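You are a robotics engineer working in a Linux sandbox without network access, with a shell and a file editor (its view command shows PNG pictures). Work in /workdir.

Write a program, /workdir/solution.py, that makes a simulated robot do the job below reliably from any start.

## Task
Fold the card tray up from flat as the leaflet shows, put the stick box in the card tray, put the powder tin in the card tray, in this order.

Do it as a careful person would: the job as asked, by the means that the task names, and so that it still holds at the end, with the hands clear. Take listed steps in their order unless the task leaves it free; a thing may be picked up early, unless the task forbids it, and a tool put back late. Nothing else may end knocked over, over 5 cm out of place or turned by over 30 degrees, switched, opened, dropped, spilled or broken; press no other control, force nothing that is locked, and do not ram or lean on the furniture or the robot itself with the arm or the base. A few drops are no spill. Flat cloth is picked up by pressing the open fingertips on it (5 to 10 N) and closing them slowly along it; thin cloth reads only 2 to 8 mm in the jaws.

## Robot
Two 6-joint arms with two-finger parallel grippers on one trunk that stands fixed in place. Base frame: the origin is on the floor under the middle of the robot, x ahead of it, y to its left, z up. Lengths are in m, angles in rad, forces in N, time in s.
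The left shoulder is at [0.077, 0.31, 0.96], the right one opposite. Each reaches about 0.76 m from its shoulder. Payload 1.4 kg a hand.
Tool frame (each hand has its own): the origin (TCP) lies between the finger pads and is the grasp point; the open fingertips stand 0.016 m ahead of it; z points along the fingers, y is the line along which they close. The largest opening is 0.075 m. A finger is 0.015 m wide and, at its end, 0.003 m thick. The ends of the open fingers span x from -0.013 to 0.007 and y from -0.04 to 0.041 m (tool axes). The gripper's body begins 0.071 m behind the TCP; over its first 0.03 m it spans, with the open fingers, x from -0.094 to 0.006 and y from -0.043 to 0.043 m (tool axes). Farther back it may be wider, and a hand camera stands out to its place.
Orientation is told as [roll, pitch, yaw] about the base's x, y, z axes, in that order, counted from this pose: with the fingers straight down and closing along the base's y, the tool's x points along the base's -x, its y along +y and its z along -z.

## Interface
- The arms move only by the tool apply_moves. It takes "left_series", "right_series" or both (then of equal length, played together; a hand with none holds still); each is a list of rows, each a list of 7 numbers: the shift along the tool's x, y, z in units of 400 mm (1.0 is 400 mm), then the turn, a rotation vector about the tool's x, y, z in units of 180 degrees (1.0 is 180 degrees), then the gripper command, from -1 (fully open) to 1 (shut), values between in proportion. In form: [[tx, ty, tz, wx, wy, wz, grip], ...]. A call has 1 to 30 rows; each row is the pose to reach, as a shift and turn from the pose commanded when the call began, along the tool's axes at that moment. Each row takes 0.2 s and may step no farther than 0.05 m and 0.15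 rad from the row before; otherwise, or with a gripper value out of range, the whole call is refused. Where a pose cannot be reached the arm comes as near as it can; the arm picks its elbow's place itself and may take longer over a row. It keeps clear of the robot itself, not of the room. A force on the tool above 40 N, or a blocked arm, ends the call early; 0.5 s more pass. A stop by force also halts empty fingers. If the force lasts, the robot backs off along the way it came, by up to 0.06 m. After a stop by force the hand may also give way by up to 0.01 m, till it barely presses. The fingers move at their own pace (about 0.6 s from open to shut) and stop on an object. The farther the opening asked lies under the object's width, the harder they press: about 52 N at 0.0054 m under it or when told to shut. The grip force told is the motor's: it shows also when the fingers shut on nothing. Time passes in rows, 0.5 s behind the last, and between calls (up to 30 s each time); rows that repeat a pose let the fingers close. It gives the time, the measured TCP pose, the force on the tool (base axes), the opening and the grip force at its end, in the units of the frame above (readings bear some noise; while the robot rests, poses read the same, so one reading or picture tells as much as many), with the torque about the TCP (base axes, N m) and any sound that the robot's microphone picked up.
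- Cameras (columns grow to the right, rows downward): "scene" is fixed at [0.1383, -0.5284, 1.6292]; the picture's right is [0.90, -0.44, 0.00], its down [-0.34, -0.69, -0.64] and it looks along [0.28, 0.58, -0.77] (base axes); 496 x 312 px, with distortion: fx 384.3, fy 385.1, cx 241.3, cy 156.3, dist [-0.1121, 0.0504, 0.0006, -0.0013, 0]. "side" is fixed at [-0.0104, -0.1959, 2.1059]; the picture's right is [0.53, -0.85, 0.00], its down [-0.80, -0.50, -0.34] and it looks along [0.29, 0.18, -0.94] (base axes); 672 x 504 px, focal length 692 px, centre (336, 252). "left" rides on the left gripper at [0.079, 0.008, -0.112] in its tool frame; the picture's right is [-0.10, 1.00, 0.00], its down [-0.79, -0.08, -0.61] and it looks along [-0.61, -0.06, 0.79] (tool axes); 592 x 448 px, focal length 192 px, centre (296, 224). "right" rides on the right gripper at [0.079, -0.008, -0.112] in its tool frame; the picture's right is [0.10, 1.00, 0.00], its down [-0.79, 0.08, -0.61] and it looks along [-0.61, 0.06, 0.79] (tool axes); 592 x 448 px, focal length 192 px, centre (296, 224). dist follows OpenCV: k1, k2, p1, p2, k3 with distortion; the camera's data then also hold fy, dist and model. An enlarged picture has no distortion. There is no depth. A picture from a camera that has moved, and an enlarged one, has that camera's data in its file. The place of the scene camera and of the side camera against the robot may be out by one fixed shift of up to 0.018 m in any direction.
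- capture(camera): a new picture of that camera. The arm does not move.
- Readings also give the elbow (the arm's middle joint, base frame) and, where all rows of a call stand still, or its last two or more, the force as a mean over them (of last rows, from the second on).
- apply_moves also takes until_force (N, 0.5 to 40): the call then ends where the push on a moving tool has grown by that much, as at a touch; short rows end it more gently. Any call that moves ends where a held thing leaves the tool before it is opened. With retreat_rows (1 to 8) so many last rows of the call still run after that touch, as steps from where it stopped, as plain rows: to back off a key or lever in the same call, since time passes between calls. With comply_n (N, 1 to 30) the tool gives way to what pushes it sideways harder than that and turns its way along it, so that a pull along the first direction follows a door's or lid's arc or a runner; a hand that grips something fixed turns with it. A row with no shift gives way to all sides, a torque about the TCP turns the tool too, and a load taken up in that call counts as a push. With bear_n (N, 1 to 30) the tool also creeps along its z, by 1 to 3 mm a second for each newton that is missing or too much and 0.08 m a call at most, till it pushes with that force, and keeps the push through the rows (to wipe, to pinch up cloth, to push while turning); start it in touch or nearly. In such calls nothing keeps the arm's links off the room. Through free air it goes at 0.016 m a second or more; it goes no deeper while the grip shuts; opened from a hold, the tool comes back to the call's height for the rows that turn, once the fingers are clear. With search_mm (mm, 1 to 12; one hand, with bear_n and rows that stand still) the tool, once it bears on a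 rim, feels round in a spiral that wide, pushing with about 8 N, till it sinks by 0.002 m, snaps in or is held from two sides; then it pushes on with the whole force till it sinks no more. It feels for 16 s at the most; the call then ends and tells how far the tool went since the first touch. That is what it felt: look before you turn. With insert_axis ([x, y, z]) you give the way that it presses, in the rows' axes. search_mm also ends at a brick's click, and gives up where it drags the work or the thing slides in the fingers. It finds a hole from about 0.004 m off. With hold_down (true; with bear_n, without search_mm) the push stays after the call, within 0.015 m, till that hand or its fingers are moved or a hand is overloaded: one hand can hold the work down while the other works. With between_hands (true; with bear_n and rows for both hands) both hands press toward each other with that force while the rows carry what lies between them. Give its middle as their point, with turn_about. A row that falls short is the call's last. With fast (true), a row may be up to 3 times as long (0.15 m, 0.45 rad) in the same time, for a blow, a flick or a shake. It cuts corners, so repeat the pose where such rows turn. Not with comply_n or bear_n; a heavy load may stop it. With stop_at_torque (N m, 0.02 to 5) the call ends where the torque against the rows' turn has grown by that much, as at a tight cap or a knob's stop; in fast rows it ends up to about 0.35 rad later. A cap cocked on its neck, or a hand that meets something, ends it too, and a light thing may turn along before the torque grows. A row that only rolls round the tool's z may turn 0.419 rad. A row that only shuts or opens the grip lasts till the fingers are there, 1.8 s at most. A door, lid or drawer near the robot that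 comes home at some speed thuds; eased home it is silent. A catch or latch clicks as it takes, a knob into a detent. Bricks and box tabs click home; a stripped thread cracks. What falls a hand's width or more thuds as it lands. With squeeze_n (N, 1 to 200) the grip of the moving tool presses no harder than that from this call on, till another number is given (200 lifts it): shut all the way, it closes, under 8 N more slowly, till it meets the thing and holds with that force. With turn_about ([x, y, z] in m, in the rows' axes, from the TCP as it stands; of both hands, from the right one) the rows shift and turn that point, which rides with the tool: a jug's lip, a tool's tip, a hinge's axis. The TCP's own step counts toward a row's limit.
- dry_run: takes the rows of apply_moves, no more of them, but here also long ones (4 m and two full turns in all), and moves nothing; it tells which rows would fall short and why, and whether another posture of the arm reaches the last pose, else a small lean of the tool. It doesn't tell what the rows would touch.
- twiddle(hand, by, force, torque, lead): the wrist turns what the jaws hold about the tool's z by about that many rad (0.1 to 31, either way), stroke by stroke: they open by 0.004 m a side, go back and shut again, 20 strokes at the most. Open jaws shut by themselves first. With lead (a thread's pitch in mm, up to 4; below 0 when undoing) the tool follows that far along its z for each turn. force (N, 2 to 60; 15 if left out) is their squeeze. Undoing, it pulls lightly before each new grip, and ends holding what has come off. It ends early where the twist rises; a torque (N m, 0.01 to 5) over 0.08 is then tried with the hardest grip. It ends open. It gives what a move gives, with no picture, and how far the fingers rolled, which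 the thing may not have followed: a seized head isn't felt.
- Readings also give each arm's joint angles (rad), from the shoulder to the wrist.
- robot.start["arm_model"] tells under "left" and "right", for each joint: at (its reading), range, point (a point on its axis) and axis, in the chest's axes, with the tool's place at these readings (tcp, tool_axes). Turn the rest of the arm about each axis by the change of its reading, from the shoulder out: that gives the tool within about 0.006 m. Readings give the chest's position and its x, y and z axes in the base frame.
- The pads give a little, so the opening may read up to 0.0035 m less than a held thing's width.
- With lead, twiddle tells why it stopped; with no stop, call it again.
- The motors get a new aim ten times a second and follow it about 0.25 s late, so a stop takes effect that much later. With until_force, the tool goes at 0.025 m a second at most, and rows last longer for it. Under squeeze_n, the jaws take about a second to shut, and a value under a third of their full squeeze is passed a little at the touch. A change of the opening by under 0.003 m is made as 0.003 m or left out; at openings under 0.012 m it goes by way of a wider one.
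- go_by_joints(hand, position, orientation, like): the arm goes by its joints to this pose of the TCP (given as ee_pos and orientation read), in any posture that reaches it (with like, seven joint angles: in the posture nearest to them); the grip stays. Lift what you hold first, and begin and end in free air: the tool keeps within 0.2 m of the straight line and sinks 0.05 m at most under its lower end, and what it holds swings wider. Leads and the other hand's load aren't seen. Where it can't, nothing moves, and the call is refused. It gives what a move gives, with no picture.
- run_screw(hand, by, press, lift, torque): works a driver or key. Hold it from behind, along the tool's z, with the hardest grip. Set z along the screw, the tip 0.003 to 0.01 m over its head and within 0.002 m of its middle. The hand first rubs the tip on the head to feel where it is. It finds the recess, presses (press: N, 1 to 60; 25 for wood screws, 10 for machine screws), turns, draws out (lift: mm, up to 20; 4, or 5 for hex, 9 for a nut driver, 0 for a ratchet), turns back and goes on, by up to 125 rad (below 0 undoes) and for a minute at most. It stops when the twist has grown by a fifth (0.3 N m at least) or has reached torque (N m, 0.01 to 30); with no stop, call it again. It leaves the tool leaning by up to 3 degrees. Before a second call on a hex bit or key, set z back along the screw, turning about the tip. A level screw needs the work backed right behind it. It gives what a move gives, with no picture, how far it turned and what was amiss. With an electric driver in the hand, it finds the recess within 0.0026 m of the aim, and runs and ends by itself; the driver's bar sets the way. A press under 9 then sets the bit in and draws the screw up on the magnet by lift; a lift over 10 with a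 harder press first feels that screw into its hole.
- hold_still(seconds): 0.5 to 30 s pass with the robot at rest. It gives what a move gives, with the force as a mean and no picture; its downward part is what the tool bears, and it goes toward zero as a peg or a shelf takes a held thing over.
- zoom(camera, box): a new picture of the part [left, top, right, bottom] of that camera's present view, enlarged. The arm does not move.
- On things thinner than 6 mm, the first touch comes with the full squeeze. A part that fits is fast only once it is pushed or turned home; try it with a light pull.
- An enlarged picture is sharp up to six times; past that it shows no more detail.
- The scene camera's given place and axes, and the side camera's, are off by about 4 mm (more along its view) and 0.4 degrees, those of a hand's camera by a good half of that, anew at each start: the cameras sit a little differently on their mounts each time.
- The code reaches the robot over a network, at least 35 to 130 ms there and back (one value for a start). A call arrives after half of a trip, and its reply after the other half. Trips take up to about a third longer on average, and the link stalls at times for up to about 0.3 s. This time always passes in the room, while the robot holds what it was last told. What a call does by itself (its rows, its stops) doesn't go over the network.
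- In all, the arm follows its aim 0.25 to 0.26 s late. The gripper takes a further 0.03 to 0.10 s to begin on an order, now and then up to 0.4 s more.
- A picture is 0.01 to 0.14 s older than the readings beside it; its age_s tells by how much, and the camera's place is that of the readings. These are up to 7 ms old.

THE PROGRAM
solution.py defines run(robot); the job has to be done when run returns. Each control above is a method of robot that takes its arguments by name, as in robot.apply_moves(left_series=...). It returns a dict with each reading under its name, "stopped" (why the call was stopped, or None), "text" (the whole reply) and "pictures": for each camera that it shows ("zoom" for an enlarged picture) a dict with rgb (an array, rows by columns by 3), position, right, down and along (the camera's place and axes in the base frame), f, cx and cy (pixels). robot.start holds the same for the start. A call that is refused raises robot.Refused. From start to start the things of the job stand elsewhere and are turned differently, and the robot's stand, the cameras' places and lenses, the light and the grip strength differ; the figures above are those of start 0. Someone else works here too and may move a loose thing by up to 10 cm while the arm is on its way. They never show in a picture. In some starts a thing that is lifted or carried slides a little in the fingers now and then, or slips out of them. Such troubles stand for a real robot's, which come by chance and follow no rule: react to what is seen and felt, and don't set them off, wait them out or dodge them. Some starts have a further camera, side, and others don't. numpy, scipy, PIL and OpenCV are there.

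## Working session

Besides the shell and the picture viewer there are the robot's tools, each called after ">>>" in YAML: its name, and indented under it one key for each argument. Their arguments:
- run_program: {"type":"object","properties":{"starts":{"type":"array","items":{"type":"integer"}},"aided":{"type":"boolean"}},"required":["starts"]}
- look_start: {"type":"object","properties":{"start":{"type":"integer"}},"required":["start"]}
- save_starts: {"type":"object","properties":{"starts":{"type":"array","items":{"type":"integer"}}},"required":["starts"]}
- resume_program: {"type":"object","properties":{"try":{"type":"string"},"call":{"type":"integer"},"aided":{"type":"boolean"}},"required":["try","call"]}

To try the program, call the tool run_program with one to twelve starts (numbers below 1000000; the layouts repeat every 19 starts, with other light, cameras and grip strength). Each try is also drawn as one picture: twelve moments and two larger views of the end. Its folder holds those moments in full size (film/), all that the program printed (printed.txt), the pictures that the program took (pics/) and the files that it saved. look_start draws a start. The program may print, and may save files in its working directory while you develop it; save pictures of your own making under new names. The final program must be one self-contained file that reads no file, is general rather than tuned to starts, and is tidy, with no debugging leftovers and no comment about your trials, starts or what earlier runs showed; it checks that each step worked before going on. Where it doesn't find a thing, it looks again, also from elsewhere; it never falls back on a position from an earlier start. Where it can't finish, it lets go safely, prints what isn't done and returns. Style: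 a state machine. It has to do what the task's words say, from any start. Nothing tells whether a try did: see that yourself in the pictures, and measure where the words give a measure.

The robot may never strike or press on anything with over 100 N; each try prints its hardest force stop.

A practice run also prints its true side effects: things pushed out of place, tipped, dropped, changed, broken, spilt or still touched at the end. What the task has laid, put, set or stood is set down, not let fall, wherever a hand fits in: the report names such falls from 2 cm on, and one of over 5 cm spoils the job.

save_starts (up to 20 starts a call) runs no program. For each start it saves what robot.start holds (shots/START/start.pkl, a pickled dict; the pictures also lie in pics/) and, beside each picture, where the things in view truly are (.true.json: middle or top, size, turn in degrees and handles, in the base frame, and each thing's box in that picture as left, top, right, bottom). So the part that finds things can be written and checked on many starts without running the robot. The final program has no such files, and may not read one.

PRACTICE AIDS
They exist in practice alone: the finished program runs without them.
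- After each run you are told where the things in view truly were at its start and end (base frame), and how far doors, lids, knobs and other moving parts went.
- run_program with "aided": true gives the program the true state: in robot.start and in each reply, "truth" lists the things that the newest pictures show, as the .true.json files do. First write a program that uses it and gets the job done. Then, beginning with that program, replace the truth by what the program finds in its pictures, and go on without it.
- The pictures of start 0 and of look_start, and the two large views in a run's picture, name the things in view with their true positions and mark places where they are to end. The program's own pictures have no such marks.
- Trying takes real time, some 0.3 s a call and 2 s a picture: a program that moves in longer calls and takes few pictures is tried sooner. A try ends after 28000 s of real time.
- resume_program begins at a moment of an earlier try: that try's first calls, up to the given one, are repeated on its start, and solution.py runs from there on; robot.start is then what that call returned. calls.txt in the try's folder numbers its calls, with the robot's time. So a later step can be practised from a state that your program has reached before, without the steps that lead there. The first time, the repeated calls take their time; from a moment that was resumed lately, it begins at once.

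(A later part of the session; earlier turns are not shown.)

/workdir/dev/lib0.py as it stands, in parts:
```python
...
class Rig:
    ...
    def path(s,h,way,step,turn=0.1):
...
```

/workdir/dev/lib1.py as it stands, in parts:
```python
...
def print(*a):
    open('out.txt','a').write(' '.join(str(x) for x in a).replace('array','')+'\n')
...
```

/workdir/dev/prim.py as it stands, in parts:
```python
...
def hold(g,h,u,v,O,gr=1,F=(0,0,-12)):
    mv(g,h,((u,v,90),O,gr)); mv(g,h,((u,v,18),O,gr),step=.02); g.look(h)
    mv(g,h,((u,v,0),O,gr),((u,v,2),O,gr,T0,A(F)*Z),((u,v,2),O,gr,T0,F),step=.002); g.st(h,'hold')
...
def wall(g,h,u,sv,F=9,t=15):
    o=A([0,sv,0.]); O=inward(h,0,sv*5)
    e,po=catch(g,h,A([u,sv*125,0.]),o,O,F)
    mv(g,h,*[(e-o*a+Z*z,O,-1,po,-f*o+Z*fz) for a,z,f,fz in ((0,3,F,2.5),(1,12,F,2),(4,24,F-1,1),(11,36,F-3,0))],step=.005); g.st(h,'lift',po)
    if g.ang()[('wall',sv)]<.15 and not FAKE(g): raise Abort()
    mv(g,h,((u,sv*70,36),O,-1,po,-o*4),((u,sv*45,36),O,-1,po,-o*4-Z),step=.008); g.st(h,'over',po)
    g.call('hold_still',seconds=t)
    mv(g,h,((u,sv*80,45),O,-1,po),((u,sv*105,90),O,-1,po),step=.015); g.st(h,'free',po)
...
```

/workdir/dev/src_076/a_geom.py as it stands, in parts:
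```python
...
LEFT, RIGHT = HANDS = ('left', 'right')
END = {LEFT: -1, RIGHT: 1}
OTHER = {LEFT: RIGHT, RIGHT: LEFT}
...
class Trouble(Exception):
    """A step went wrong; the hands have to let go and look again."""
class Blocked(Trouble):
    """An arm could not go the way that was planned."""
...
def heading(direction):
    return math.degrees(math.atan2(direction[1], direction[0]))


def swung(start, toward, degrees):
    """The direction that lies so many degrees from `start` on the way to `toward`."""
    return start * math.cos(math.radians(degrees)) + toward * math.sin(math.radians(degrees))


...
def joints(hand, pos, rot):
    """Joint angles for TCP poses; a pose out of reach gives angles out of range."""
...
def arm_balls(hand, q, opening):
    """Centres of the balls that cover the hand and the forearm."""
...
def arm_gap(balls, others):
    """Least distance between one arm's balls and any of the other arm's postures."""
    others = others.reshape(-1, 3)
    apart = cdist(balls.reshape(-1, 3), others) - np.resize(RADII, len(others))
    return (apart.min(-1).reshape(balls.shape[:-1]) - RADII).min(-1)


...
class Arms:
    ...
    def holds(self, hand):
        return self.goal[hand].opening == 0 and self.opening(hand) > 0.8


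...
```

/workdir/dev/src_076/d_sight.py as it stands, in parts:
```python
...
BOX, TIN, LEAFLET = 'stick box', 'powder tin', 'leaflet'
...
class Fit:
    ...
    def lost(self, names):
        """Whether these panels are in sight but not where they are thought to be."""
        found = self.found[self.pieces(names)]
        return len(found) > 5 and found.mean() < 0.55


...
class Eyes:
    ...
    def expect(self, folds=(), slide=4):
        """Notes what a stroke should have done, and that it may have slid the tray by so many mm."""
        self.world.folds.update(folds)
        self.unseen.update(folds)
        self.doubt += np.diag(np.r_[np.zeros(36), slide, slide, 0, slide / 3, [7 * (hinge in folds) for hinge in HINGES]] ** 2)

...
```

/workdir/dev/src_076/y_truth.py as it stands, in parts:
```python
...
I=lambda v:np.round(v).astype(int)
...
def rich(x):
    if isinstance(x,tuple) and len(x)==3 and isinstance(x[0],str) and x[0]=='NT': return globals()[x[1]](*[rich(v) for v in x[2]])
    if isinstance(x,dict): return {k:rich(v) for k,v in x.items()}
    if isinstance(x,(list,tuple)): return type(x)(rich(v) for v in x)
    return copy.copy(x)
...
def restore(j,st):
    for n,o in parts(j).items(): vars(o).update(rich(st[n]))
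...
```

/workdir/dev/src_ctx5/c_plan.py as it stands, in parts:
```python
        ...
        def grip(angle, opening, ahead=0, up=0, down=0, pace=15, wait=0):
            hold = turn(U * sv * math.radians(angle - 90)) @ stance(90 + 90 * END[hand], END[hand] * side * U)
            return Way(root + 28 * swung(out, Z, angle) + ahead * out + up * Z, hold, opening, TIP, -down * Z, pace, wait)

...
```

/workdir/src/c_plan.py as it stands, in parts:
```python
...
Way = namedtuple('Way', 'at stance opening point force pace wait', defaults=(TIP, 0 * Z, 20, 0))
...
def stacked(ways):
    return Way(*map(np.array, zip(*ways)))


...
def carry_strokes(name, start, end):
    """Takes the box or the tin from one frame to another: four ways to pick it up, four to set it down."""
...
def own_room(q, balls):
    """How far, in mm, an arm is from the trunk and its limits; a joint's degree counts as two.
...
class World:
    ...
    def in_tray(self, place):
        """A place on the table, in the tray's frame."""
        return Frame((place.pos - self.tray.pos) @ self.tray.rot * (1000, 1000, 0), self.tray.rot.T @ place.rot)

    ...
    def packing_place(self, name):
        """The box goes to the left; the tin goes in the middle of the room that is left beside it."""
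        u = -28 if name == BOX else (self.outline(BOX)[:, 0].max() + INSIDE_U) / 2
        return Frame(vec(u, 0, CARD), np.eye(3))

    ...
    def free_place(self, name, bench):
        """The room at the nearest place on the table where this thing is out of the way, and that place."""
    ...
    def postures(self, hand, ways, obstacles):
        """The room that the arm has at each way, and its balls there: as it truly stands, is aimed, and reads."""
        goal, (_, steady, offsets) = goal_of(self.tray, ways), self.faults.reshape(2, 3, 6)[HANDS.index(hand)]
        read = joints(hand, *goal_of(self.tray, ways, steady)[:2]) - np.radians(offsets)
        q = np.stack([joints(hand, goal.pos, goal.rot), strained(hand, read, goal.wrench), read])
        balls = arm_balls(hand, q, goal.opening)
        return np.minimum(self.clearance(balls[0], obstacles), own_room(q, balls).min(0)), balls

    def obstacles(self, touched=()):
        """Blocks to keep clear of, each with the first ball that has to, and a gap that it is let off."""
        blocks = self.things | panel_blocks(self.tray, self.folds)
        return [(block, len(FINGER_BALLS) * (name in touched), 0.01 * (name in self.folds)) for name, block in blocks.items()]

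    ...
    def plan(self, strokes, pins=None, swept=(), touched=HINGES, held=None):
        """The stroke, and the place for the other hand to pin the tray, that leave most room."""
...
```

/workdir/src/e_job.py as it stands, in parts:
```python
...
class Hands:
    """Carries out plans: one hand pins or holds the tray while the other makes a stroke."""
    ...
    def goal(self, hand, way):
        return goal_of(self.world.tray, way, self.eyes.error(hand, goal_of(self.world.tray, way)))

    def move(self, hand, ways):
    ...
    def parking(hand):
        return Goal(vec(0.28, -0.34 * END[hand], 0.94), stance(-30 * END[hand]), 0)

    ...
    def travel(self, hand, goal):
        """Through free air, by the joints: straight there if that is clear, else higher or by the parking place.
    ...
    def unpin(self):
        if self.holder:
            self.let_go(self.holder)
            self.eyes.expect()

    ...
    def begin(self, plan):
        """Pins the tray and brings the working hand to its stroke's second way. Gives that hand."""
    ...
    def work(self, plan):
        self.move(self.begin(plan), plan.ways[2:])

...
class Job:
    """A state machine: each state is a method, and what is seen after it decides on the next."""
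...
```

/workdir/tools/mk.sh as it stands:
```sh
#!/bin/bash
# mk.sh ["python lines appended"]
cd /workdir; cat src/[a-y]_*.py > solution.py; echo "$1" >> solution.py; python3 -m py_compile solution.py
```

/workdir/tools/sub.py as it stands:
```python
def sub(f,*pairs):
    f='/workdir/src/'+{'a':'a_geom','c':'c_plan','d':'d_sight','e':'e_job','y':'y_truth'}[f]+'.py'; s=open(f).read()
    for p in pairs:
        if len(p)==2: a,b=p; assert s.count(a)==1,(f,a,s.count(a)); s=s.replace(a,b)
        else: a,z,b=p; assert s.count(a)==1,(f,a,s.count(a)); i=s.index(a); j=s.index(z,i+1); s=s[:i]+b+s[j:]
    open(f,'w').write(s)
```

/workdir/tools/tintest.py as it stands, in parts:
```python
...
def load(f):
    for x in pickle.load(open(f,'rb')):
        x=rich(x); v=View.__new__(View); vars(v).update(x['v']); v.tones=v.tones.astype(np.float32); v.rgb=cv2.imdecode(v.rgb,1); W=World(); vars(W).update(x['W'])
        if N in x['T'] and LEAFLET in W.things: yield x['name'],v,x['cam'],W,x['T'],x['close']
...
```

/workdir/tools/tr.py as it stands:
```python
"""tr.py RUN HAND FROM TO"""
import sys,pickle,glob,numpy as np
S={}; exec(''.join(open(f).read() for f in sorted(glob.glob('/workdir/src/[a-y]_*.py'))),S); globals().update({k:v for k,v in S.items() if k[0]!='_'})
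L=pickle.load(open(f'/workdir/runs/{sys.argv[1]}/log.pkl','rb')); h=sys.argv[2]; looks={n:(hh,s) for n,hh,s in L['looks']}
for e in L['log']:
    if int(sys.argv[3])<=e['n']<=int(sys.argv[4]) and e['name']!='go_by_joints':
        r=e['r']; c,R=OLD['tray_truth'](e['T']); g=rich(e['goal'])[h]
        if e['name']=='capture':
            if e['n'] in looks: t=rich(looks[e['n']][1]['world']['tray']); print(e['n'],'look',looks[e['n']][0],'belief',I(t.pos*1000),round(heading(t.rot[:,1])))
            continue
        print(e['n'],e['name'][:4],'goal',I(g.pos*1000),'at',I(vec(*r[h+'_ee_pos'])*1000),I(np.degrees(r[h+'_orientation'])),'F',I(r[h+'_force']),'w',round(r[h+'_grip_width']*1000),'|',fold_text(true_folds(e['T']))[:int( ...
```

```bash
cd /workdir && python3 tools/tr.py 078_start55 right 91 97; echo; python3 tools/tr.py 078_start56 left 97 103; echo; python3 tools/tr.py 078_start47 right 110 116;  python3 - <<'EOF'
import pickle
for r,n in (('078_start55',93),('078_start56',99)):
    L=pickle.load(open(f'/workdir/runs/{r}/log.pkl','rb'))
    print([ (k,v) for e in L['log'] if e['n']==n for k,v in e['r'].items() if 'grip' in k])
EOF
```

```text
91 appl goal [ 287 -112  761] at [ 286 -112  766] [  4 -14  92] F [ 0 -1  8] w 75 | W 23 47 [380 -15 747] 2 t 0
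92 look right belief [375 -15 744] 2
93 appl goal [ 317 -110  785] at [ 296 -110  793] [  3 -14  93] F [0 0 0] w 17 | W 51 47 [385 -16 749] 3 t 1
94 appl goal [ 296 -110  793] at [ 304 -108  798] [  1 -14  93] F [-1 -1  2] w 9 | W 67 46 [386 -15 748] 2 t 0
95 appl goal [ 296 -110  793] at [ 301 -110  796] [  2 -14  93] F [-2 -2  0] w 57 | W 36 46 [394 -14 747] 5 t 0
96 hold goal [ 296 -110  793] at [ 301 -110  796] [  2 -14  93] F [-1 -1  2] w 57 | W 36 46 [394 -14 747] 5 t 0
97 appl goal [ 296 -110  849] at [ 299 -112  850] [  2 -14  93] F [ 0  1 -2] w 57 | W 36 46 [394 -14 747] 5 t 0

97 appl goal [475  80 753] at [475  80 756] [ -1   0 -93] F [ 1 -1  4] w 75 | W 84 30  [380   0 737] 1 t 0
98 look left belief [382  -1 736] 1
99 appl goal [448  80 777] at [467  80 783] [ -1   0 -93] F [-4  2  1] w 15 | W 84 60  [379   0 738] 1 t 1
100 appl goal [467  81 783] at [460  83 787] [ -3   1 -93] F [-4  2  2] w 3 | W 84 85  [389   2 737] 2 t 0
101 appl goal [467  81 783] at [464  80 786] [ -2   0 -93] F [-4  4  1] w 52 | W 84 47  [373  -2 737] 3 t 0
102 hold goal [467  81 783] at [464  80 786] [ -2   0 -93] F [-4  3  1] w 52 | W 84 47  [373  -2 737] 3 t 0
103 appl goal [467  81 839] at [466  79 835] [ -2   0 -93] F [ 3 -2 -3] w 52 | W 84 47  [373  -2 737] 3 t 0

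110 look right belief [387   5 735] 2
111 appl goal [458 -82 774] at [457 -79 794] [  1 -16  92] F [4 1 9] w 2 | W 83 88  [388   2 735] 0 t 0
112 hold goal [458 -82 774] at [457 -79 794] [  1 -16  92] F [4 0 7] w 2 | W 83 88  [388   2 735] 0 t 0
113 appl goal [436 -82 779] at [432 -80 788] [-26 -13 100] F [ 0 -1  6] w 2 | W 83 115 [388   2 735] 0 t 0
114 hold goal [436 -82 779] at [432 -80 788] [-26 -14 100] F [-1 -1  5] w 2 | W 83 115 [388   2 735] 0 t 0
115 appl goal [400 -86 764] at [403 -85 766] [-21 -13  99] F [-1  0 18] w 29 | W 83 142 [387   2 735] 0 t 0
116 hold goal [400 -86 764] at [400 -85 763] [-20 -13  99] F [ 0  0 16] w 29 | W 83 147 [387   2 735] 0 t 0
[('left_grip_width', 0.04), ('left_grip_force', 0.1), ('right_grip_width', 0.0171), ('right_grip_force', 4.8)]
[('left_grip_width', 0.0151), ('left_grip_force', 6.3), ('right_grip_width', 0.04), ('right_grip_force', 0.0)]
```

```bash
cd /workdir && cat > /tmp/p.py <<'EOF'
import sys; sys.path.insert(0,'/workdir/tools')
from sub import sub
sub('c',("hinge + 41 * swung(out, Z, angle) + out + Z","hinge + 44 * swung(out, Z, angle) + out + Z"),
("[Way(hinge + 25 * Z, hold, 0, pace=5, wait=0.5)]","[Way(hinge + 30 * Z, hold, 0, pace=5, wait=0.5)]"))
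sub('e',
("""    def inspect(self, hand):""",'''    def grip(self, hand, ways):
        """Follows ways that shut on a wall. When it turns in the jaws, the robot may stop as if it were lost."""
        shut = [way.opening for way in ways].index(0)
        try:
            self.move(hand, ways[:shut + 1])
        except Slipped:
            if self.holder:
                self.move(self.holder, [self.hold])
            self.move(hand, [ways[shut]])
        if not self.arms.holds(hand):
            raise Trouble('the fingers missed the wall')
        self.move(hand, ways[shut + 1:])

    def inspect(self, hand):'''),
("        hands.move(hand, [way._replace(at=way.at + table) for way in ways[4:]])","        hands.unpin()\n        grip =","""        self.eyes.expect({('wall', -sv): 0})
        hands.grip(hand, [way._replace(at=way.at + table) for way in ways[4:]])
"""),
("""        self.hands.work(plan)
        self.eyes.expect({('wall', sv): 90}, 15)
        if not self.arms.holds(plan.hand):
            raise Trouble('the fingers missed the wall')
""","""        self.hands.grip(self.hands.begin(plan), plan.ways[2:])
        self.eyes.expect({('wall', sv): 90}, 15)
"""),
("""FLOOR_PINS, swept)
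        self.hands.work(plan)
""","""FLOOR_PINS, swept)
        self.hands.grip(self.hands.begin(plan), plan.ways[2:])
"""))
sub('a',('''def vec(*values):''','''class Slipped(Trouble):
    """The robot stopped because what a hand held seemed to leave it."""


def vec(*values):'''),
("""                raise Blocked(f'the {hand} arm stopped short: {reply["stopped"] or "out of reach"}')""",
"""                reason = reply['stopped'] or 'out of reach'
                raise (Slipped if 'left the tool' in reason else Blocked)(f'the {hand} arm stopped short: {reason}')"""))
EOF
python3 /tmp/p.py; python3 tools/tr.py 076_start40 right 58 66; python3 tools/tr.py 076_start40 left 60 64 | tail -2; cat tools/meet.py; python3 tools/meet.py 076
```

```text
58 hold goal [276  32 774] at [276  31 773] [-28  -3  86] F [-2  3 18] w 39 | W 24 5 L [358   7 773] -3 t 24
59 appl goal [276  32 774] at [276  31 773] [-28  -3  86] F [-3  3 18] w 39 | W 17 2 L [361   7 765] -3 t 17
60 appl goal [276  32 774] at [276  31 773] [-28  -3  86] F [-1  3 16] w 39 | W 53 32  [337   8 799] -3 t 53
61 hold goal [276  32 774] at [276  31 773] [-28  -3  86] F [ 0  2 17] w 39 | W 53 32  [337   8 799] -3 t 53
62 appl goal [276  32 774] at [278  32 777] [-29  -3  86] F [ 2  6 -2] w 40 | W 53 33  [337   8 799] -3 t 53
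63 appl goal [276  32 851] at [277  30 851] [-29  -2  85] F [ 2  2 -3] w 40 | W 50 34  [336   8 800] -3 t 52
64 appl goal [ 280 -340  940] at [314 -32 896] [-23  -4  69] F [-2  4  0] w 0 | W 47 35  [336   7 800] -3 t 51
65 appl goal [314 -32 896] at [314 -32 896] [-23  -4  69] F [-1  4 -1] w 0 | W 47 35  [336   7 800] -3 t 51
66 appl goal [314 -32 896] at [311 -34 896] [-22  -4  69] F [-2  6  1] w 0 | W 27 16 [296  12 745] -2 t 0
63 appl goal [381  78 884] at [381  77 888] [ -3  -1 -93] F [ 6 -4  2] w 2 | W 50 34  [336   8 800] -3 t 52
64 appl goal [381  78 884] at [382  76 888] [ -3  -1 -93] F [ 6 -3  2] w 2 | W 47 35  [336   7 800] -3 t 51
"""where the robot refused for self collision: nearest balls by my model"""
import glob,pickle,sys,re,numpy as np
exec(''.join(open(f).read() for f in sorted(glob.glob('/workdir/src/[a-c]_*.py'))))
np.set_printoptions(precision=2,suppress=True,linewidth=170)
for f in sorted(sum((glob.glob(f'/workdir/runs/{a}*/log.pkl') for a in sys.argv[1:]),[])):
    L=pickle.load(open(f,'rb'))['log']
    for e in L:
        m=re.search(r'row (\d+): the arm would meet (.*?); short by ([\d.]+) m',e['r'].get('text',''))
        if not m: continue
        r=e['r']; B={}; B2={}
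        for h in HANDS:
            rot=Rotation.from_euler('xyz',r[h+'_orientation']).as_matrix()@DOWN; q=joints(h,np.array(r[h+'_ee_pos']),rot); B[h]=arm_balls(h,q,1000*r[h+'_grip_width'])
            g=e['goal'][h][2]; B2[h]=arm_balls(h,strained(h,joints(h,g[0],g[1]),g[3]),g[2])
        def near(a,b):
            D=cdist(a,b)-RADII-RADII[:,None]; i,j=np.unravel_index(D.argmin(),D.shape); return f'{1000*D.min():.0f}({i},{j})'
        tr={h:(np.minimum(*(block_gap(B2[h],b) for b in TRUNK))-RADII) for h in HANDS}
        print(f.split('/')[-2],e['n'],e['state'],m.groups(),'meas',near(B[LEFT],B[RIGHT]),'aim',near(B2[LEFT],B2[RIGHT]),'mix',near(B2[LEFT],B[RIGHT]),near(B[LEFT],B2[RIGHT]),'trunk',[f'{1000*t.min():.0f}({t.argmin()})' for t in tr.values()],[f'{1000*t[:33].min():.0f}({t[:33].argmin()})' for t in [np.minimum(*(block_gap(B[h],b) for b in TRUNK))-RADII for h in HANDS]])
076_start40 64 crease_walls ('9', 'the other arm', '0.015') meas -25(26,19) aim 259(31,14) mix -29(26,19) 259(31,14) trunk ['70(33)', '-39(33)'] ['171(19)', '90(28)']
076_start48 315 fold_ear 1 -1 ('17', 'the other arm', '0.011') meas 9(12,12) aim 1(31,24) mix 3(31,24) -2(12,12) trunk ['-3(33)', '32(33)'] ['6(15)', '78(18)']
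076_start48 317 recover ('1', 'the other arm', '0.013') meas 10(18,13) aim -32(31,24) mix 10(18,13) -32(31,24) trunk ['-7(33)', '13(33)'] ['6(15)', '80(18)']
```

```bash
cd /workdir && cat > tools/st.py <<'EOF'
"""exec this, then load(run, mark) -> Job"""
import glob,pickle,sys
exec(''.join(open(f).read() for f in sorted(glob.glob('/workdir/src/[a-y]_*.py'))))
def load(run,n):
    global J,L
    L=pickle.load(open(f'/workdir/runs/{run}/log.pkl','rb'))
    r=[e['r'] for e in L['log'] if e['n']<=max(n,1) and 'left_ee_pos' in e['r']][-1]
    class R: start=r
    J=Job(R()); restore(J,L['marks'][n]); return J
def truth_at(n): return [e for e in L['log'] if e['n']<=max(n,1)][-1]['T']
EOF
cat > /tmp/t.py <<'EOF'
exec(open('/workdir/tools/st.py').read())
j=load('076_start44',550); w=j.world
print(w.things[TIN].pos,[truth_at(n)[TIN]['centre'] for n in (1,500,529,531,533,550)],w.things[LEAFLET].pos,heading(w.things[LEAFLET].rot[:,1]),[(r.pos,heading(r.rot[:,1])) for r in w.rims])
ob=w.obstacles([TIN]); R=[]
for c,h,ways in carry_strokes(TIN,w.in_tray(w.things[TIN]),w.packing_place(TIN)):
    room,_=w.postures(h,stacked(ways),ob); R.append((room[:4].min(),room.min(),c,h,I(room)))
for r in sorted(R,key=lambda r:-r[0])[:6]+sorted(R,key=lambda r:-r[1])[:3]: print(r[2:])
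s,p=w.free_place(TIN,w.bench); print(s,p.pos); p=w.plan(carry_strokes(TIN,w.in_tray(w.things[TIN]),w.in_tray(p)),touched=[TIN]); print(p.room)
EOF
python3 /tmp/t.py
```

```text
[ 0.7172 -0.2048  0.757 ] [[0.71, -0.207, 0.757], [0.71, -0.207, 0.757], [0.71, -0.207, 0.757], [0.71, -0.207, 0.757], [0.71, -0.207, 0.757], [0.71, -0.207, 0.757]] [0.7768 0.081  0.8684] 6.0 [(array([0.4116, 0.4073, 0.7341]), 103.0), (array([0.2992, 0.0273, 0.7341]), -167.0), (array([ 0.5691, -0.2747,  0.7341]), -77.0)]
(9.0, 'right', array([ -8,   3,   3, -29, -44, -44, -45, -44, -44]))
(9.0, 'right', array([ -8,   3,   3, -29,  69,  30,  23,  -1,  60]))
(9.0, 'right', array([ -8,   3,   3, -29,  76,  16,   6,   7,  68]))
(9.0, 'right', array([  -8,    3,    3,  -29, -107,  -88,  -88,  -88, -107]))
(9.0, 'right', array([-42, -29, -29, -50, -44, -44, -45, -44, -44]))
(9.0, 'right', array([-42, -29, -29, -50,  69,  30,  23,  -1,  60]))
(9.0, 'right', array([ -8,   3,   3, -29,  69,  30,  23,  -1,  60]))
(9.0, 'right', array([ -8,   3,   3, -29,  76,  16,   6,   7,  68]))
(9.0, 'right', array([ -8,   3,   3, -29, -44, -44, -45, -44, -44]))
0.02566666666666667 [ 0.5872 -0.2048  0.757 ]
-28.707333286580504
```

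```bash
cd /workdir && cat > /tmp/p.py <<'EOF'
import sys; sys.path.insert(0,'/workdir/tools')
from sub import sub
sub('c',("(0, -15, 15, -30, -45), askew)","(0, -15, 15, -30, -45, -54), askew)"),
("Way(start.pos + middle + up * Z, hold, opening","Way(start.pos + middle + up * (Z - hold[:, 2] * (1, 1, 0)), hold, opening"),
("""    def postures(self, hand, ways, obstacles):""",'''    def plan_carry(self, name, packing):
        """Plans to carry a thing into the tray; to a free place if it is not to be packed, or cannot be in one go."""
        def plan_to(end):
            return self.plan(carry_strokes(name, self.in_tray(self.things[name]), end), touched=[name])

        direct = packing and plan_to(self.packing_place(name))
        if direct and direct.room > 0:
            return direct
        aside = plan_to(self.in_tray(self.free_place(name, self.bench)[1]))
        return direct if direct and direct.room > min(aside.room, 0) - 4 else aside

    def postures(self, hand, ways, obstacles):'''))
sub('e',
("        self.carry(name, self.world.in_tray(self.world.free_place(name, self.world.bench)[1]))","        self.carry(name, packing=False)"),
("        self.carry(name, self.world.packing_place(name))","        self.carry(name, packing=True)"),
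("def carry(self, name, end):","def carry(self, name, packing):"),
("self.approach(name, end)","self.approach(name, packing)"),
("def approach(self, name, end):","def approach(self, name, packing):"),
("world.plan(carry_strokes(name, world.in_tray(world.things[name]), end), touched=[name])","world.plan_carry(name, packing)"),
("else higher or by the parking place.","else by a detour up or to its side."),
("        raised = [g._replace","            knots =","""        detours = [[g._replace(pos=g.pos + (0, -END[hand] * aside, up)) for g in (start, goal)] for aside, up in ((0, 0.04), (0.07, 0))]
        for via in [[], detours[0], [park]] + [[first, park, last] for (first, _), (_, last) in itertools.product(detours, detours)]:
"""))
EOF
python3 /tmp/p.py; python3 /tmp/t.py | tail -5; cat > /tmp/t2.py <<'EOF'
exec(open('/workdir/tools/st.py').read())
j=load('076_start40',64); 
e=[e for e in L['log'] if e['n']==63][0]; j.arms.goal=rich(e['goal'])
old=Hands.room
def room(s,*a):
    r=old(s,*a); print(I(r.min()),I(r[:12])); return r
Hands.room=room; j.arms.play=lambda *a:0; j.arms.anchor=lambda *a:0
j.hands.travel(RIGHT,j.hands.parking(RIGHT))
EOF
python3 /tmp/t2.py
tools/mk.sh "STATE=('076_start56',609); MAX_TROUBLE=4
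def main(j): j.recover(); j.run()"
```

```text
(9.0, 'right', array([50,  3,  3, 60, 76, 16,  6,  7, 68]))
(10.8, 'right', array([ 82,   7,   7, 102,  73,  12,  -1,   0,  69]))
(10.8, 'right', array([74,  7,  7, 85, 73, 12, -1,  0, 69]))
0.02566666666666667 [ 0.5872 -0.2048  0.757 ]
6.362356703150995
-35 [ -7 -15 -22 -17 -17 -18 -34 -35 -22 -16  -3   7]
-39 [ -9  -6   1   9   5  -7 -23 -33 -22 -35 -35 -39]
-35 [ -7 -15 -22 -17 -17 -18 -34 -35 -22 -16  -3   7]
-32 [ -9  -6   1   9   4 -10 -22 -29 -21 -26 -26 -32]
-32 [ -9  -6   1   9   4 -10 -22 -29 -21 -26 -26 -32]
-24 [-12 -12  -6  -9 -15 -12  -5 -11  -4 -11 -24  -3]
-24 [-12 -12  -6  -9 -15 -12  -5 -11  -4 -11 -24  -3]
```

```bash
cd /workdir && cat > /tmp/p.py <<'EOF'
import sys; sys.path.insert(0,'/workdir/tools')
from sub import sub
sub('e',("((0, 0.04), (0.07, 0))","((0, 0.04), (0.16, 0.04))"))
EOF
python3 /tmp/p.py; cat > /tmp/t2.py <<'EOF'
exec(open('/workdir/tools/st.py').read())
j=load('076_start40',64); 
e=[e for e in L['log'] if e['n']==63][0]; j.arms.goal=rich(e['goal'])
old=Hands.room
def room(s,hand,q,opening):
    other, balls = s.arms.goal[OTHER[hand]], arm_balls(hand, q, opening)
    standing = arm_balls(OTHER[hand], joints(OTHER[hand], other.pos, other.rot), other.opening)
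    print(I(own_room(q,balls)[:12]),I(1000*arm_gap(balls,standing)[:14]))
    return old(s,hand,q,opening)
Hands.room=room; j.arms.play=lambda *a:0; j.arms.anchor=lambda *a:0
j.hands.travel(RIGHT,j.hands.parking(RIGHT))
EOF
python3 /tmp/t2.py
```

```text
[34 49 63 77 89 87 85 83 81 79 77 75] [ -7 -15 -22 -17 -17 -18 -34 -35 -22 -16  -3   7  24  44]
[25 33 42 46 61 75 77 75 73 70 68 66] [ -9  -6   1   9   5  -7 -23 -33 -22 -35 -35 -39 -37 -21]
[34 49 63 77 89 87 85 83 81 79 77 75] [ -7 -15 -22 -17 -17 -18 -34 -35 -22 -16  -3   7  24  44]
[25 33 42 46 61 72 79 77 76 75 73 72] [ -9  -6   1   9   4 -10 -22 -29 -21 -26 -26 -32 -31 -17]
[25 33 42 46 61 72 79 77 76 75 73 72] [ -9  -6   1   9   4 -10 -22 -29 -21 -26 -26 -32 -31 -17]
[23 28 33 37 40 43 46 48 50 51 52 51] [-17 -14  -7 -13  -8   1   0   2   4   3   6  12  19  27]
```

```bash
cd /workdir && tools/mk.sh "STATE=('076_start56',609); MAX_TROUBLE=4
def main(j): j.recover(); j.run()"; python3 - <<'EOF'
import pickle,numpy as np
L=pickle.load(open('/workdir/runs/076_start56/log.pkl','rb'))
for e in L['log'][-4:]:
    t=e['T']['stick box']; r=e['r']; print(e['n'],e['name'],t['centre'],t['yaw'],t['tilt'],r.get('left_ee_pos'),r.get('left_grip_width'),r.get('left_grip_force'),r.get('heard'))
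EOF
```

```text
606 hold_still [0.511, 0.29, 0.748] 17.0 0 [0.5051, 0.287, 0.7589] 0.075 0.1 None
607 apply_moves [0.511, 0.287, 0.748] 17.0 0 [0.505, 0.287, 0.7543] 0.0352 13.5 None
608 hold_still [0.511, 0.287, 0.748] 17.0 0 [0.505, 0.287, 0.7543] 0.0352 12.6 None
609 apply_moves [0.507, 0.287, 0.748] 17.0 0 [0.5069, 0.2871, 0.7984] 0.0096 0.0 None
```

>>> resume_program:
  try: "076_start56"
  call: 609
  aided: true

```text
start 56: the program ran to its end; ended at 1833 s after 56 calls; force stops 0; side effects: none; picture: runs/079_start56/film.png
truly, at the start (base frame, m): card tray middle [0.442, -0.017, 0.738], turned -120.0 degrees; stick box middle [0.511, 0.29, 0.748], turned 17.0 degrees; card tray inside top [0.445, -0.019, 0.74], turned -120.0 degrees; powder tin middle [0.518, -0.286, 0.759], turned 52.0 degrees; card tray right inner wall middle [0.341, -0.192, 0.738], turned to 0.0 degrees (shut 90.0, open 0.0); card tray right wall top middle [0.357, -0.164, 0.738], turned to 0.0 degrees (shut 90.0, open 0.0); card tray left front ear middle [0.428, 0.147, 0.738], turned to 0.0 degrees (shut 90.0, open 0.0); card tray right back ear middle [0.456, -0.181, 0.738], turned to 0.0 degrees (shut 90.0, open 0.0); card tray right outer wall middle [0.373, -0.136, 0.738], turned to 0.0 degrees (shut 90.0, open 0.0)
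truly, at the end (base frame, m): card tray middle [0.366, -0.008, 0.738], turned -92.0 degrees; stick box middle [0.365, 0.017, 0.751], turned -92.0 degrees; card tray inside top [0.37, -0.008, 0.74], turned -92.0 degrees; powder tin middle [0.36, -0.074, 0.762], turned 80.0 degrees; card tray right wall top middle [0.363, -0.113, 0.797], turned to 87.2 degrees (shut 90.0, open 0.0); card tray right front ear middle [0.326, -0.112, 0.766], turned to 89.6 degrees (shut 90.0, open 0.0); card tray left wall top middle [0.369, 0.097, 0.796], turned to 90.4 degrees (shut 90.0, open 0.0); card tray right outer wall middle [0.363, -0.117, 0.768], turned to 89.5 degrees (shut 90.0, open 0.0); card tray right inner wall middle [0.363, -0.11, 0.768], turned to 92.0 degrees (shut 90.0, open 0.0); card tray left front ear middle [0.332, 0.098, 0.766], turned to 89.6 degrees (shut 90.0, open 0.0); card tray left outer wall middle [0.369, 0.1, 0.768], turned to 89.5 degrees (shut 90.0, open 0.0); card tray right back ear middle [0.4, -0.114, 0.766], turned to 89.6 degrees (shut 90.0, open 0.0); card tray left inner wall middle [0.369, 0.093, 0.768], turned to 88.9 degrees (shut 90.0, open 0.0); card tray left back ear middle [0.406, 0.096, 0.766], turned to 89.6 degrees (shut 90.0, open 0.0); card tray front wall middle [0.299, -0.006, 0.767], turned to 89.4 degrees (shut 90.0, open 0.0); card tray back wall middle [0.433, -0.01, 0.767], turned to 89.5 degrees (shut 90.0, open 0.0)
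truly, parts that move: card tray right inner wall turns from 90 (shut) to 0 (open) degrees: 0 at the start, 0 to 106.4 on the way, 92 at the end; card tray right wall top turns from 90 (shut) to 0 (open) degrees: 0 at the start, 0 to 99.6 on the way, 87.2 at the end; card tray left front ear turns from 90 (shut) to 0 (open) degrees: 0 at the start, -70.7 to 153.8 on the way, 89.6 at the end; card tray right back ear turns from 90 (shut) to 0 (open) degrees: 0 at the start, -11.6 to 153.3 on the way, 89.6 at the end; card tray right outer wall turns from 90 (shut) to 0 (open) degrees: 0 at the start, 0 to 90.5 on the way, 89.5 at the end; card tray front wall turns from 90 (shut) to 0 (open) degrees: 0 at the start, 0 to 158.5 on the way, 89.4 at the end; card tray left outer wall turns from 90 (shut) to 0 (open) degrees: 0 at the start, 0 to 90.5 on the way, 89.5 at the end; card tray right front ear turns from 90 (shut) to 0 (open) degrees: 0 at the start, -70.7 to 152.2 on the way, 89.6 at the end
Done.
```

```bash
cd /workdir && cat $(ls -td runs/* | head -1)/out.txt
```

```text
609 recover | W 89 90 L e 90 90 o 90 90 89 R e 90 90 o 90 87 92 @[365 -8] -2 
627 pack stick box | W 89 90 L e 90 90 o 90 90 89 R e 90 90 o 90 87 92 @[366 -8] -2 
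644 pack powder tin | W 89 90 L e 90 90 o 90 90 89 R e 90 90 o 90 87 92 @[366 -8] -2 
END 665 sim 1833 real 93 cpu 8
```

```bash
cd /workdir
tools/mk.sh "MAX_TROUBLE=6"; cp -r src dev/src_080; OMP_NUM_THREADS=1 python3 tools/fake2.py "range(19)"
```

```text
0 [380   0] 0: clearbox 20other, raise+ 9arms, roll+ 6inner, raise- 8arms, roll- 6inner, 
1 [380   0] 0: wall+ 10Pear, raise+ 8arms, roll+ 6inner, raise- 8arms, roll- 6inner, 
2 [365   0] 0: clearbox 20other, raise+ 9arms, roll+ 6inner, raise- 9arms, roll- 6inner, 
3 [395  15] -6: roll+ 1arms, raise- 8arms, roll- 6inner, 
4 [380   0] 0: raise+ 8arms, roll+ 6inner, raise- 8arms, roll- 6inner, 
5 [380 -15] 0: raise+ 9arms, roll+ 6inner, raise- 8arms, roll- 6inner, 
6 [410  15] 0: roll+ 2arms, raise- 8arms, roll- 6inner, packtin 5top, 
7 [380  15] 6: raise+ 8arms, roll+ 6inner, raise- 8arms, roll- 6inner, 
8 [395   0] 0: cleartin 20other, ear+- 2other, raise+ 7arms, roll+ 6inner, raise- 8arms, roll- 6inner, 
9 [380   0] 0: ear+- 4other, raise+ 7arms, roll+ 6inner, raise- 9arms, roll- 6inner, 
10 [335   0] 0: cleartin 20other, ear++ 9tin, raise+ 9arms, roll+ 6inner, raise- 9arms, roll- 6inner, 
11 [425  90] -6: clearbox 20other, roll+ 6inner, raise- 8arms, roll- 6inner, 
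12 [365  15] 6: cleartin 20other, raise+ 7arms, roll+ 6inner, ear-- 5trunk, raise- 9arms, roll- 6inner, 
13 [395 -15] -6: clearbox 20other, ear+- 1other, roll+ 4arms, raise- 8arms, roll- 6inner, 
14 [395   0] 0: raise+ 8arms, roll+ 6inner, raise- 8arms, roll- 6inner, 
15 [395   0] 0: ear+- 3other, raise+ 7arms, roll+ 6inner, ear-- 5other, raise- 8arms, roll- 6inner, 
16 [380  15] 0: raise+ 8arms, roll+ 6inner, raise- 8arms, roll- 6inner, 
17 [380   0] 0: clearbox 19box, raise+ 8arms, roll+ 6inner, raise- 8arms, roll- 6inner, 
18 [380   0] 0: raise+ 9arms, roll+ 6inner, raise- 8arms, roll- 6inner, 
```

>>> run_program:
  starts: [57,59,62,63,65,68,69,71,72,74]
  aided: true

```text
start 57: the program ran to its end; ended at 1049 s after 424 calls; force stops 0; side effects: none; picture: runs/080_start57/film.png
truly, at the start (base frame, m): card tray middle [0.354, -0.007, 0.741], turned -119.0 degrees; stick box middle [0.44, 0.239, 0.75], turned -17.0 degrees; card tray inside top [0.358, -0.009, 0.742], turned -119.0 degrees; powder tin middle [0.508, -0.298, 0.761], turned -16.0 degrees; card tray left front ear middle [0.336, 0.156, 0.741], turned to 0.0 degrees (shut 90.0, open 0.0); card tray right inner wall middle [0.257, -0.184, 0.741], turned to 0.0 degrees (shut 90.0, open 0.0); card tray left inner wall middle [0.451, 0.17, 0.741], turned to 0.0 degrees (shut 90.0, open 0.0); card tray right back ear middle [0.372, -0.17, 0.741], turned to 0.0 degrees (shut 90.0, open 0.0); card tray right wall top middle [0.273, -0.156, 0.741], turned to 0.0 degrees (shut 90.0, open 0.0); card tray left wall top middle [0.436, 0.142, 0.741], turned to 0.0 degrees (shut 90.0, open 0.0); card tray left outer wall middle [0.42, 0.114, 0.741], turned to 0.0 degrees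 (shut 90.0, open 0.0)
truly, at the end (base frame, m): card tray middle [0.372, -0.037, 0.741], turned -85.0 degrees; stick box middle [0.366, -0.004, 0.753], turned -85.0 degrees; card tray inside top [0.376, -0.036, 0.742], turned -85.0 degrees; powder tin middle [0.375, -0.099, 0.764], turned 79.0 degrees; card tray right wall top middle [0.382, -0.141, 0.799], turned to 87.0 degrees (shut 90.0, open 0.0); card tray right front ear middle [0.345, -0.145, 0.769], turned to 89.6 degrees (shut 90.0, open 0.0); card tray right outer wall middle [0.382, -0.145, 0.77], turned to 89.5 degrees (shut 90.0, open 0.0); card tray right inner wall middle [0.381, -0.138, 0.771], turned to 92.3 degrees (shut 90.0, open 0.0); card tray left wall top middle [0.363, 0.068, 0.799], turned to 88.0 degrees (shut 90.0, open 0.0); card tray left front ear middle [0.326, 0.065, 0.769], turned to 89.6 degrees (shut 90.0, open 0.0); card tray left outer wall middle [0.363, 0.072, 0.77], turned to 89.5 degrees (shut 90.0, open 0.0); card tray left inner wall middle [0.363, 0.064, 0.771], turned to 91.3 degrees (shut 90.0, open 0.0); card tray left back ear middle [0.4, 0.071, 0.769], turned to 89.6 degrees (shut 90.0, open 0.0); card tray front wall middle [0.306, -0.043, 0.77], turned to 89.4 degrees (shut 90.0, open 0.0); card tray back wall middle [0.439, -0.031, 0.77], turned to 89.7 degrees (shut 90.0, open 0.0)
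truly, parts that move: card tray left front ear turns from 90 (shut) to 0 (open) degrees: 0 at the start, -10.7 to 151.6 on the way, 89.6 at the end; card tray right inner wall turns from 90 (shut) to 0 (open) degrees: 0 at the start, 0 to 112.2 on the way, 92.3 at the end; card tray left inner wall turns from 90 (shut) to 0 (open) degrees: 0 at the start, 0 to 105.1 on the way, 91.3 at the end; card tray right back ear turns from 90 (shut) to 0 (open) degrees: 0 at the start, -27.9 to 153 on the way, 89.6 at the end; card tray right wall top turns from 90 (shut) to 0 (open) degrees: 0 at the start, 0 to 99.5 on the way, 87 at the end; card tray left wall top turns from 90 (shut) to 0 (open) degrees: 0 at the start, 0 to 99.7 on the way, 88 at the end; card tray left outer wall turns from 90 (shut) to 0 (open) degrees: 0 at the start, 0 to 90.5 on the way, 89.5 at the end; card tray front wall turns from 90 (shut) to 0 (open) degrees: 0 at the start, 0 to 139.9 on the way, 89.4 at the end
Done.

start 59: the program ran to its end; ended at 1245 s after 486 calls; force stops 1, the hardest at 46 N; side effects: none; picture: runs/080_start59/film.png
truly, at the start (base frame, m): card tray middle [0.306, -0.031, 0.74], turned 88.0 degrees; stick box middle [0.438, 0.179, 0.749], turned -53.0 degrees; card tray inside top [0.302, -0.031, 0.741], turned 88.0 degrees; powder tin middle [0.386, -0.413, 0.76], turned 52.0 degrees; card tray left inner wall middle [0.298, -0.233, 0.74], turned to 0.0 degrees (shut 90.0, open 0.0); card tray left wall top middle [0.3, -0.201, 0.74], turned to 0.0 degrees (shut 90.0, open 0.0); card tray left outer wall middle [0.301, -0.169, 0.74], turned to 0.0 degrees (shut 90.0, open 0.0); card tray left front ear middle [0.395,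 -0.17, 0.74], turned to 0.0 degrees (shut 90.0, open 0.0); card tray left back ear middle [0.207, -0.162, 0.74], turned to 0.0 degrees (shut 90.0, open 0.0); card tray front wall middle [0.402, -0.035, 0.74], turned to 0.0 degrees (shut 90.0, open 0.0); card tray back wall middle [0.211, -0.028, 0.74], turned to 0.0 degrees (shut 90.0, open 0.0); card tray right inner wall middle [0.314, 0.17, 0.74], turned to 0.0 degrees (shut 90.0, open 0.0); leaflet middle [0.614, -0.071, 0.871], turned -98.0 degrees; card tray right wall top middle [0.313, 0.138, 0.74], turned to 0.0 degrees (shut 90.0, open 0.0); card tray right outer wall middle [0.312, 0.106, 0.74], turned to 0.0 degrees (shut 90.0, open 0.0); card tray right front ear middle [0.406, 0.099, 0.74], turned to 0.0 degrees (shut 90.0, open 0.0)
truly, at the end (base frame, m): card tray middle [0.371, -0.038, 0.74], turned 84.0 degrees; stick box middle [0.371, -0.003, 0.752], turned -95.0 degrees; card tray inside top [0.367, -0.037, 0.741], turned 84.0 degrees; powder tin middle [0.359, -0.099, 0.763], turned 135.0 degrees; card tray left wall top middle [0.361, -0.142, 0.798], turned to 88.7 degrees (shut 90.0, open 0.0); card tray left back ear middle [0.324, -0.138, 0.768], turned to 89.6 degrees (shut 90.0, open 0.0); card tray left outer wall middle [0.36, -0.146, 0.769], turned to 89.5 degrees (shut 90.0, open 0.0); card tray left inner wall middle [0.361, -0.138, 0.77], turned to 90.6 degrees (shut 90.0, open 0.0); card tray left front ear middle [0.397, -0.146, 0.767], turned to 89.6 degrees (shut 90.0, open 0.0); card tray right wall top middle [0.382, 0.067, 0.798], turned to 87.8 degrees (shut 90.0, open 0.0); card tray right back ear middle [0.345, 0.071, 0.768], turned to 89.6 degrees (shut 90.0, open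 0.0); card tray right outer wall middle [0.382, 0.07, 0.769], turned to 89.5 degrees (shut 90.0, open 0.0); card tray right inner wall middle [0.382, 0.063, 0.77], turned to 91.5 degrees (shut 90.0, open 0.0); card tray right front ear middle [0.418, 0.063, 0.767], turned to 89.6 degrees (shut 90.0, open 0.0); card tray back wall middle [0.305, -0.031, 0.769], turned to 89.6 degrees (shut 90.0, open 0.0); card tray front wall middle [0.437, -0.044, 0.769], turned to 90.6 degrees (shut 90.0, open 0.0)
truly, parts that move: card tray left inner wall turns from 90 (shut) to 0 (open) degrees: 0 at the start, 0 to 109.2 on the way, 90.6 at the end; card tray left wall top turns from 90 (shut) to 0 (open) degrees: 0 at the start, 0 to 99.3 on the way, 88.7 at the end; card tray left outer wall turns from 90 (shut) to 0 (open) degrees: 0 at the start, 0 to 91.1 on the way, 89.5 at the end; card tray left front ear turns from 90 (shut) to 0 (open) degrees: 0 at the start, -22.4 to 151.4 on the way, 89.6 at the end; card tray left back ear turns from 90 (shut) to 0 (open) degrees: 0 at the start, -12.5 to 149.4 on the way, 89.6 at the end; card tray front wall turns from 90 (shut) to 0 (open) degrees: 0 at the start, 0 to 144.4 on the way, 90.6 at the end; card tray back wall turns from 90 (shut) to 0 (open) degrees: 0 at the start, 0 to 140.7 on the way, 89.6 at the end; card tray right inner wall turns from 90 (shut) to 0 (open) degrees: 0 at the start, 0 to 112.7 on the way, 91.5 at the end
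raise_end: the right arm stopped short: stopped in row 3 (right hand): the force on the tool passed its limit at 46 N (the readings are from after the stop); the commanded pose is now the measured one
Done.

start 62: the program ran to its end; ended at 999 s after 404 calls; force stops 0; side effects: none; picture: runs/080_start62/film.png
truly, at the start (base frame, m): card tray middle [0.373, -0.013, 0.746], turned -64.0 degrees; stick box middle [0.359, 0.296, 0.756], turned 16.0 degrees; card tray inside top [0.376, -0.011, 0.748], turned -64.0 degrees; powder tin middle [0.518, -0.302, 0.767], turned -42.0 degrees; card tray left front ear middle [0.229, 0.067, 0.746], turned to 0.0 degrees (shut 90.0, open 0.0); card tray left outer wall middle [0.312, 0.111, 0.746], turned to 0.0 degrees (shut 90.0, open 0.0); card tray left wall top middle [0.298, 0.14, 0.746], turned to 0.0 degrees (shut 90.0, open 0.0); card tray left inner wall middle [0.284, 0.169, 0.746], turned to 0.0 degrees (shut 90.0, open 0.0); card tray front wall middle [0.287, -0.055, 0.746], turned to 0.0 degrees (shut 90.0, open 0.0); card tray left back ear middle [0.398, 0.15, 0.746], turned to 0.0 degrees (shut 90.0, open 0.0); card tray back wall middle [0.459, 0.029, 0.746], turned to 0.0 degrees (shut 90.0, open 0.0); card tray right front ear middle [0.347, -0.175, 0.746], turned to 0.0 degrees (shut 90.0, open 0.0); card tray right outer wall middle [0.433, -0.136, 0.746], turned to 0.0 degrees (shut 90.0, open 0.0); card tray right inner wall middle [0.461, -0.194, 0.746], turned to 0.0 degrees (shut 90.0, open 0.0); card tray right wall top middle [0.447, -0.165, 0.746], turned to 0.0 degrees (shut 90.0, open 0.0); card tray right back ear middle [0.516, -0.092, 0.746], turned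 to 0.0 degrees (shut 90.0, open 0.0)
truly, at the end (base frame, m): card tray middle [0.381, -0.007, 0.746], turned -83.0 degrees; stick box middle [0.376, 0.02, 0.759], turned -83.0 degrees; card tray inside top [0.385, -0.007, 0.748], turned -83.0 degrees; powder tin middle [0.386, -0.072, 0.77], turned 25.0 degrees; card tray right wall top middle [0.394, -0.112, 0.804], turned to 89.3 degrees (shut 90.0, open 0.0); card tray right front ear middle [0.358, -0.116, 0.774], turned to 89.6 degrees (shut 90.0, open 0.0); card tray left wall top middle [0.368, 0.097, 0.804], turned to 87.7 degrees (shut 90.0, open 0.0); card tray right outer wall middle [0.395, -0.115, 0.775], turned to 89.5 degrees (shut 90.0, open 0.0); card tray left front ear middle [0.332, 0.092, 0.774], turned to 89.6 degrees (shut 90.0, open 0.0); card tray left outer wall middle [0.368, 0.1, 0.775], turned to 89.5 degrees (shut 90.0, open 0.0); card tray right inner wall middle [0.394, -0.108, 0.776], turned to 90.0 degrees (shut 90.0, open 0.0); card tray left inner wall middle [0.369, 0.093, 0.776], turned to 91.6 degrees (shut 90.0, open 0.0); card tray left back ear middle [0.404, 0.101, 0.774], turned to 89.6 degrees (shut 90.0, open 0.0); card tray right back ear middle [0.43, -0.107, 0.774], turned to 89.6 degrees (shut 90.0, open 0.0); card tray front wall middle [0.315, -0.016, 0.775], turned to 90.4 degrees (shut 90.0, open 0.0); card tray back wall middle [0.447, 0.001, 0.775], turned to 90.3 degrees (shut 90.0, open 0.0)
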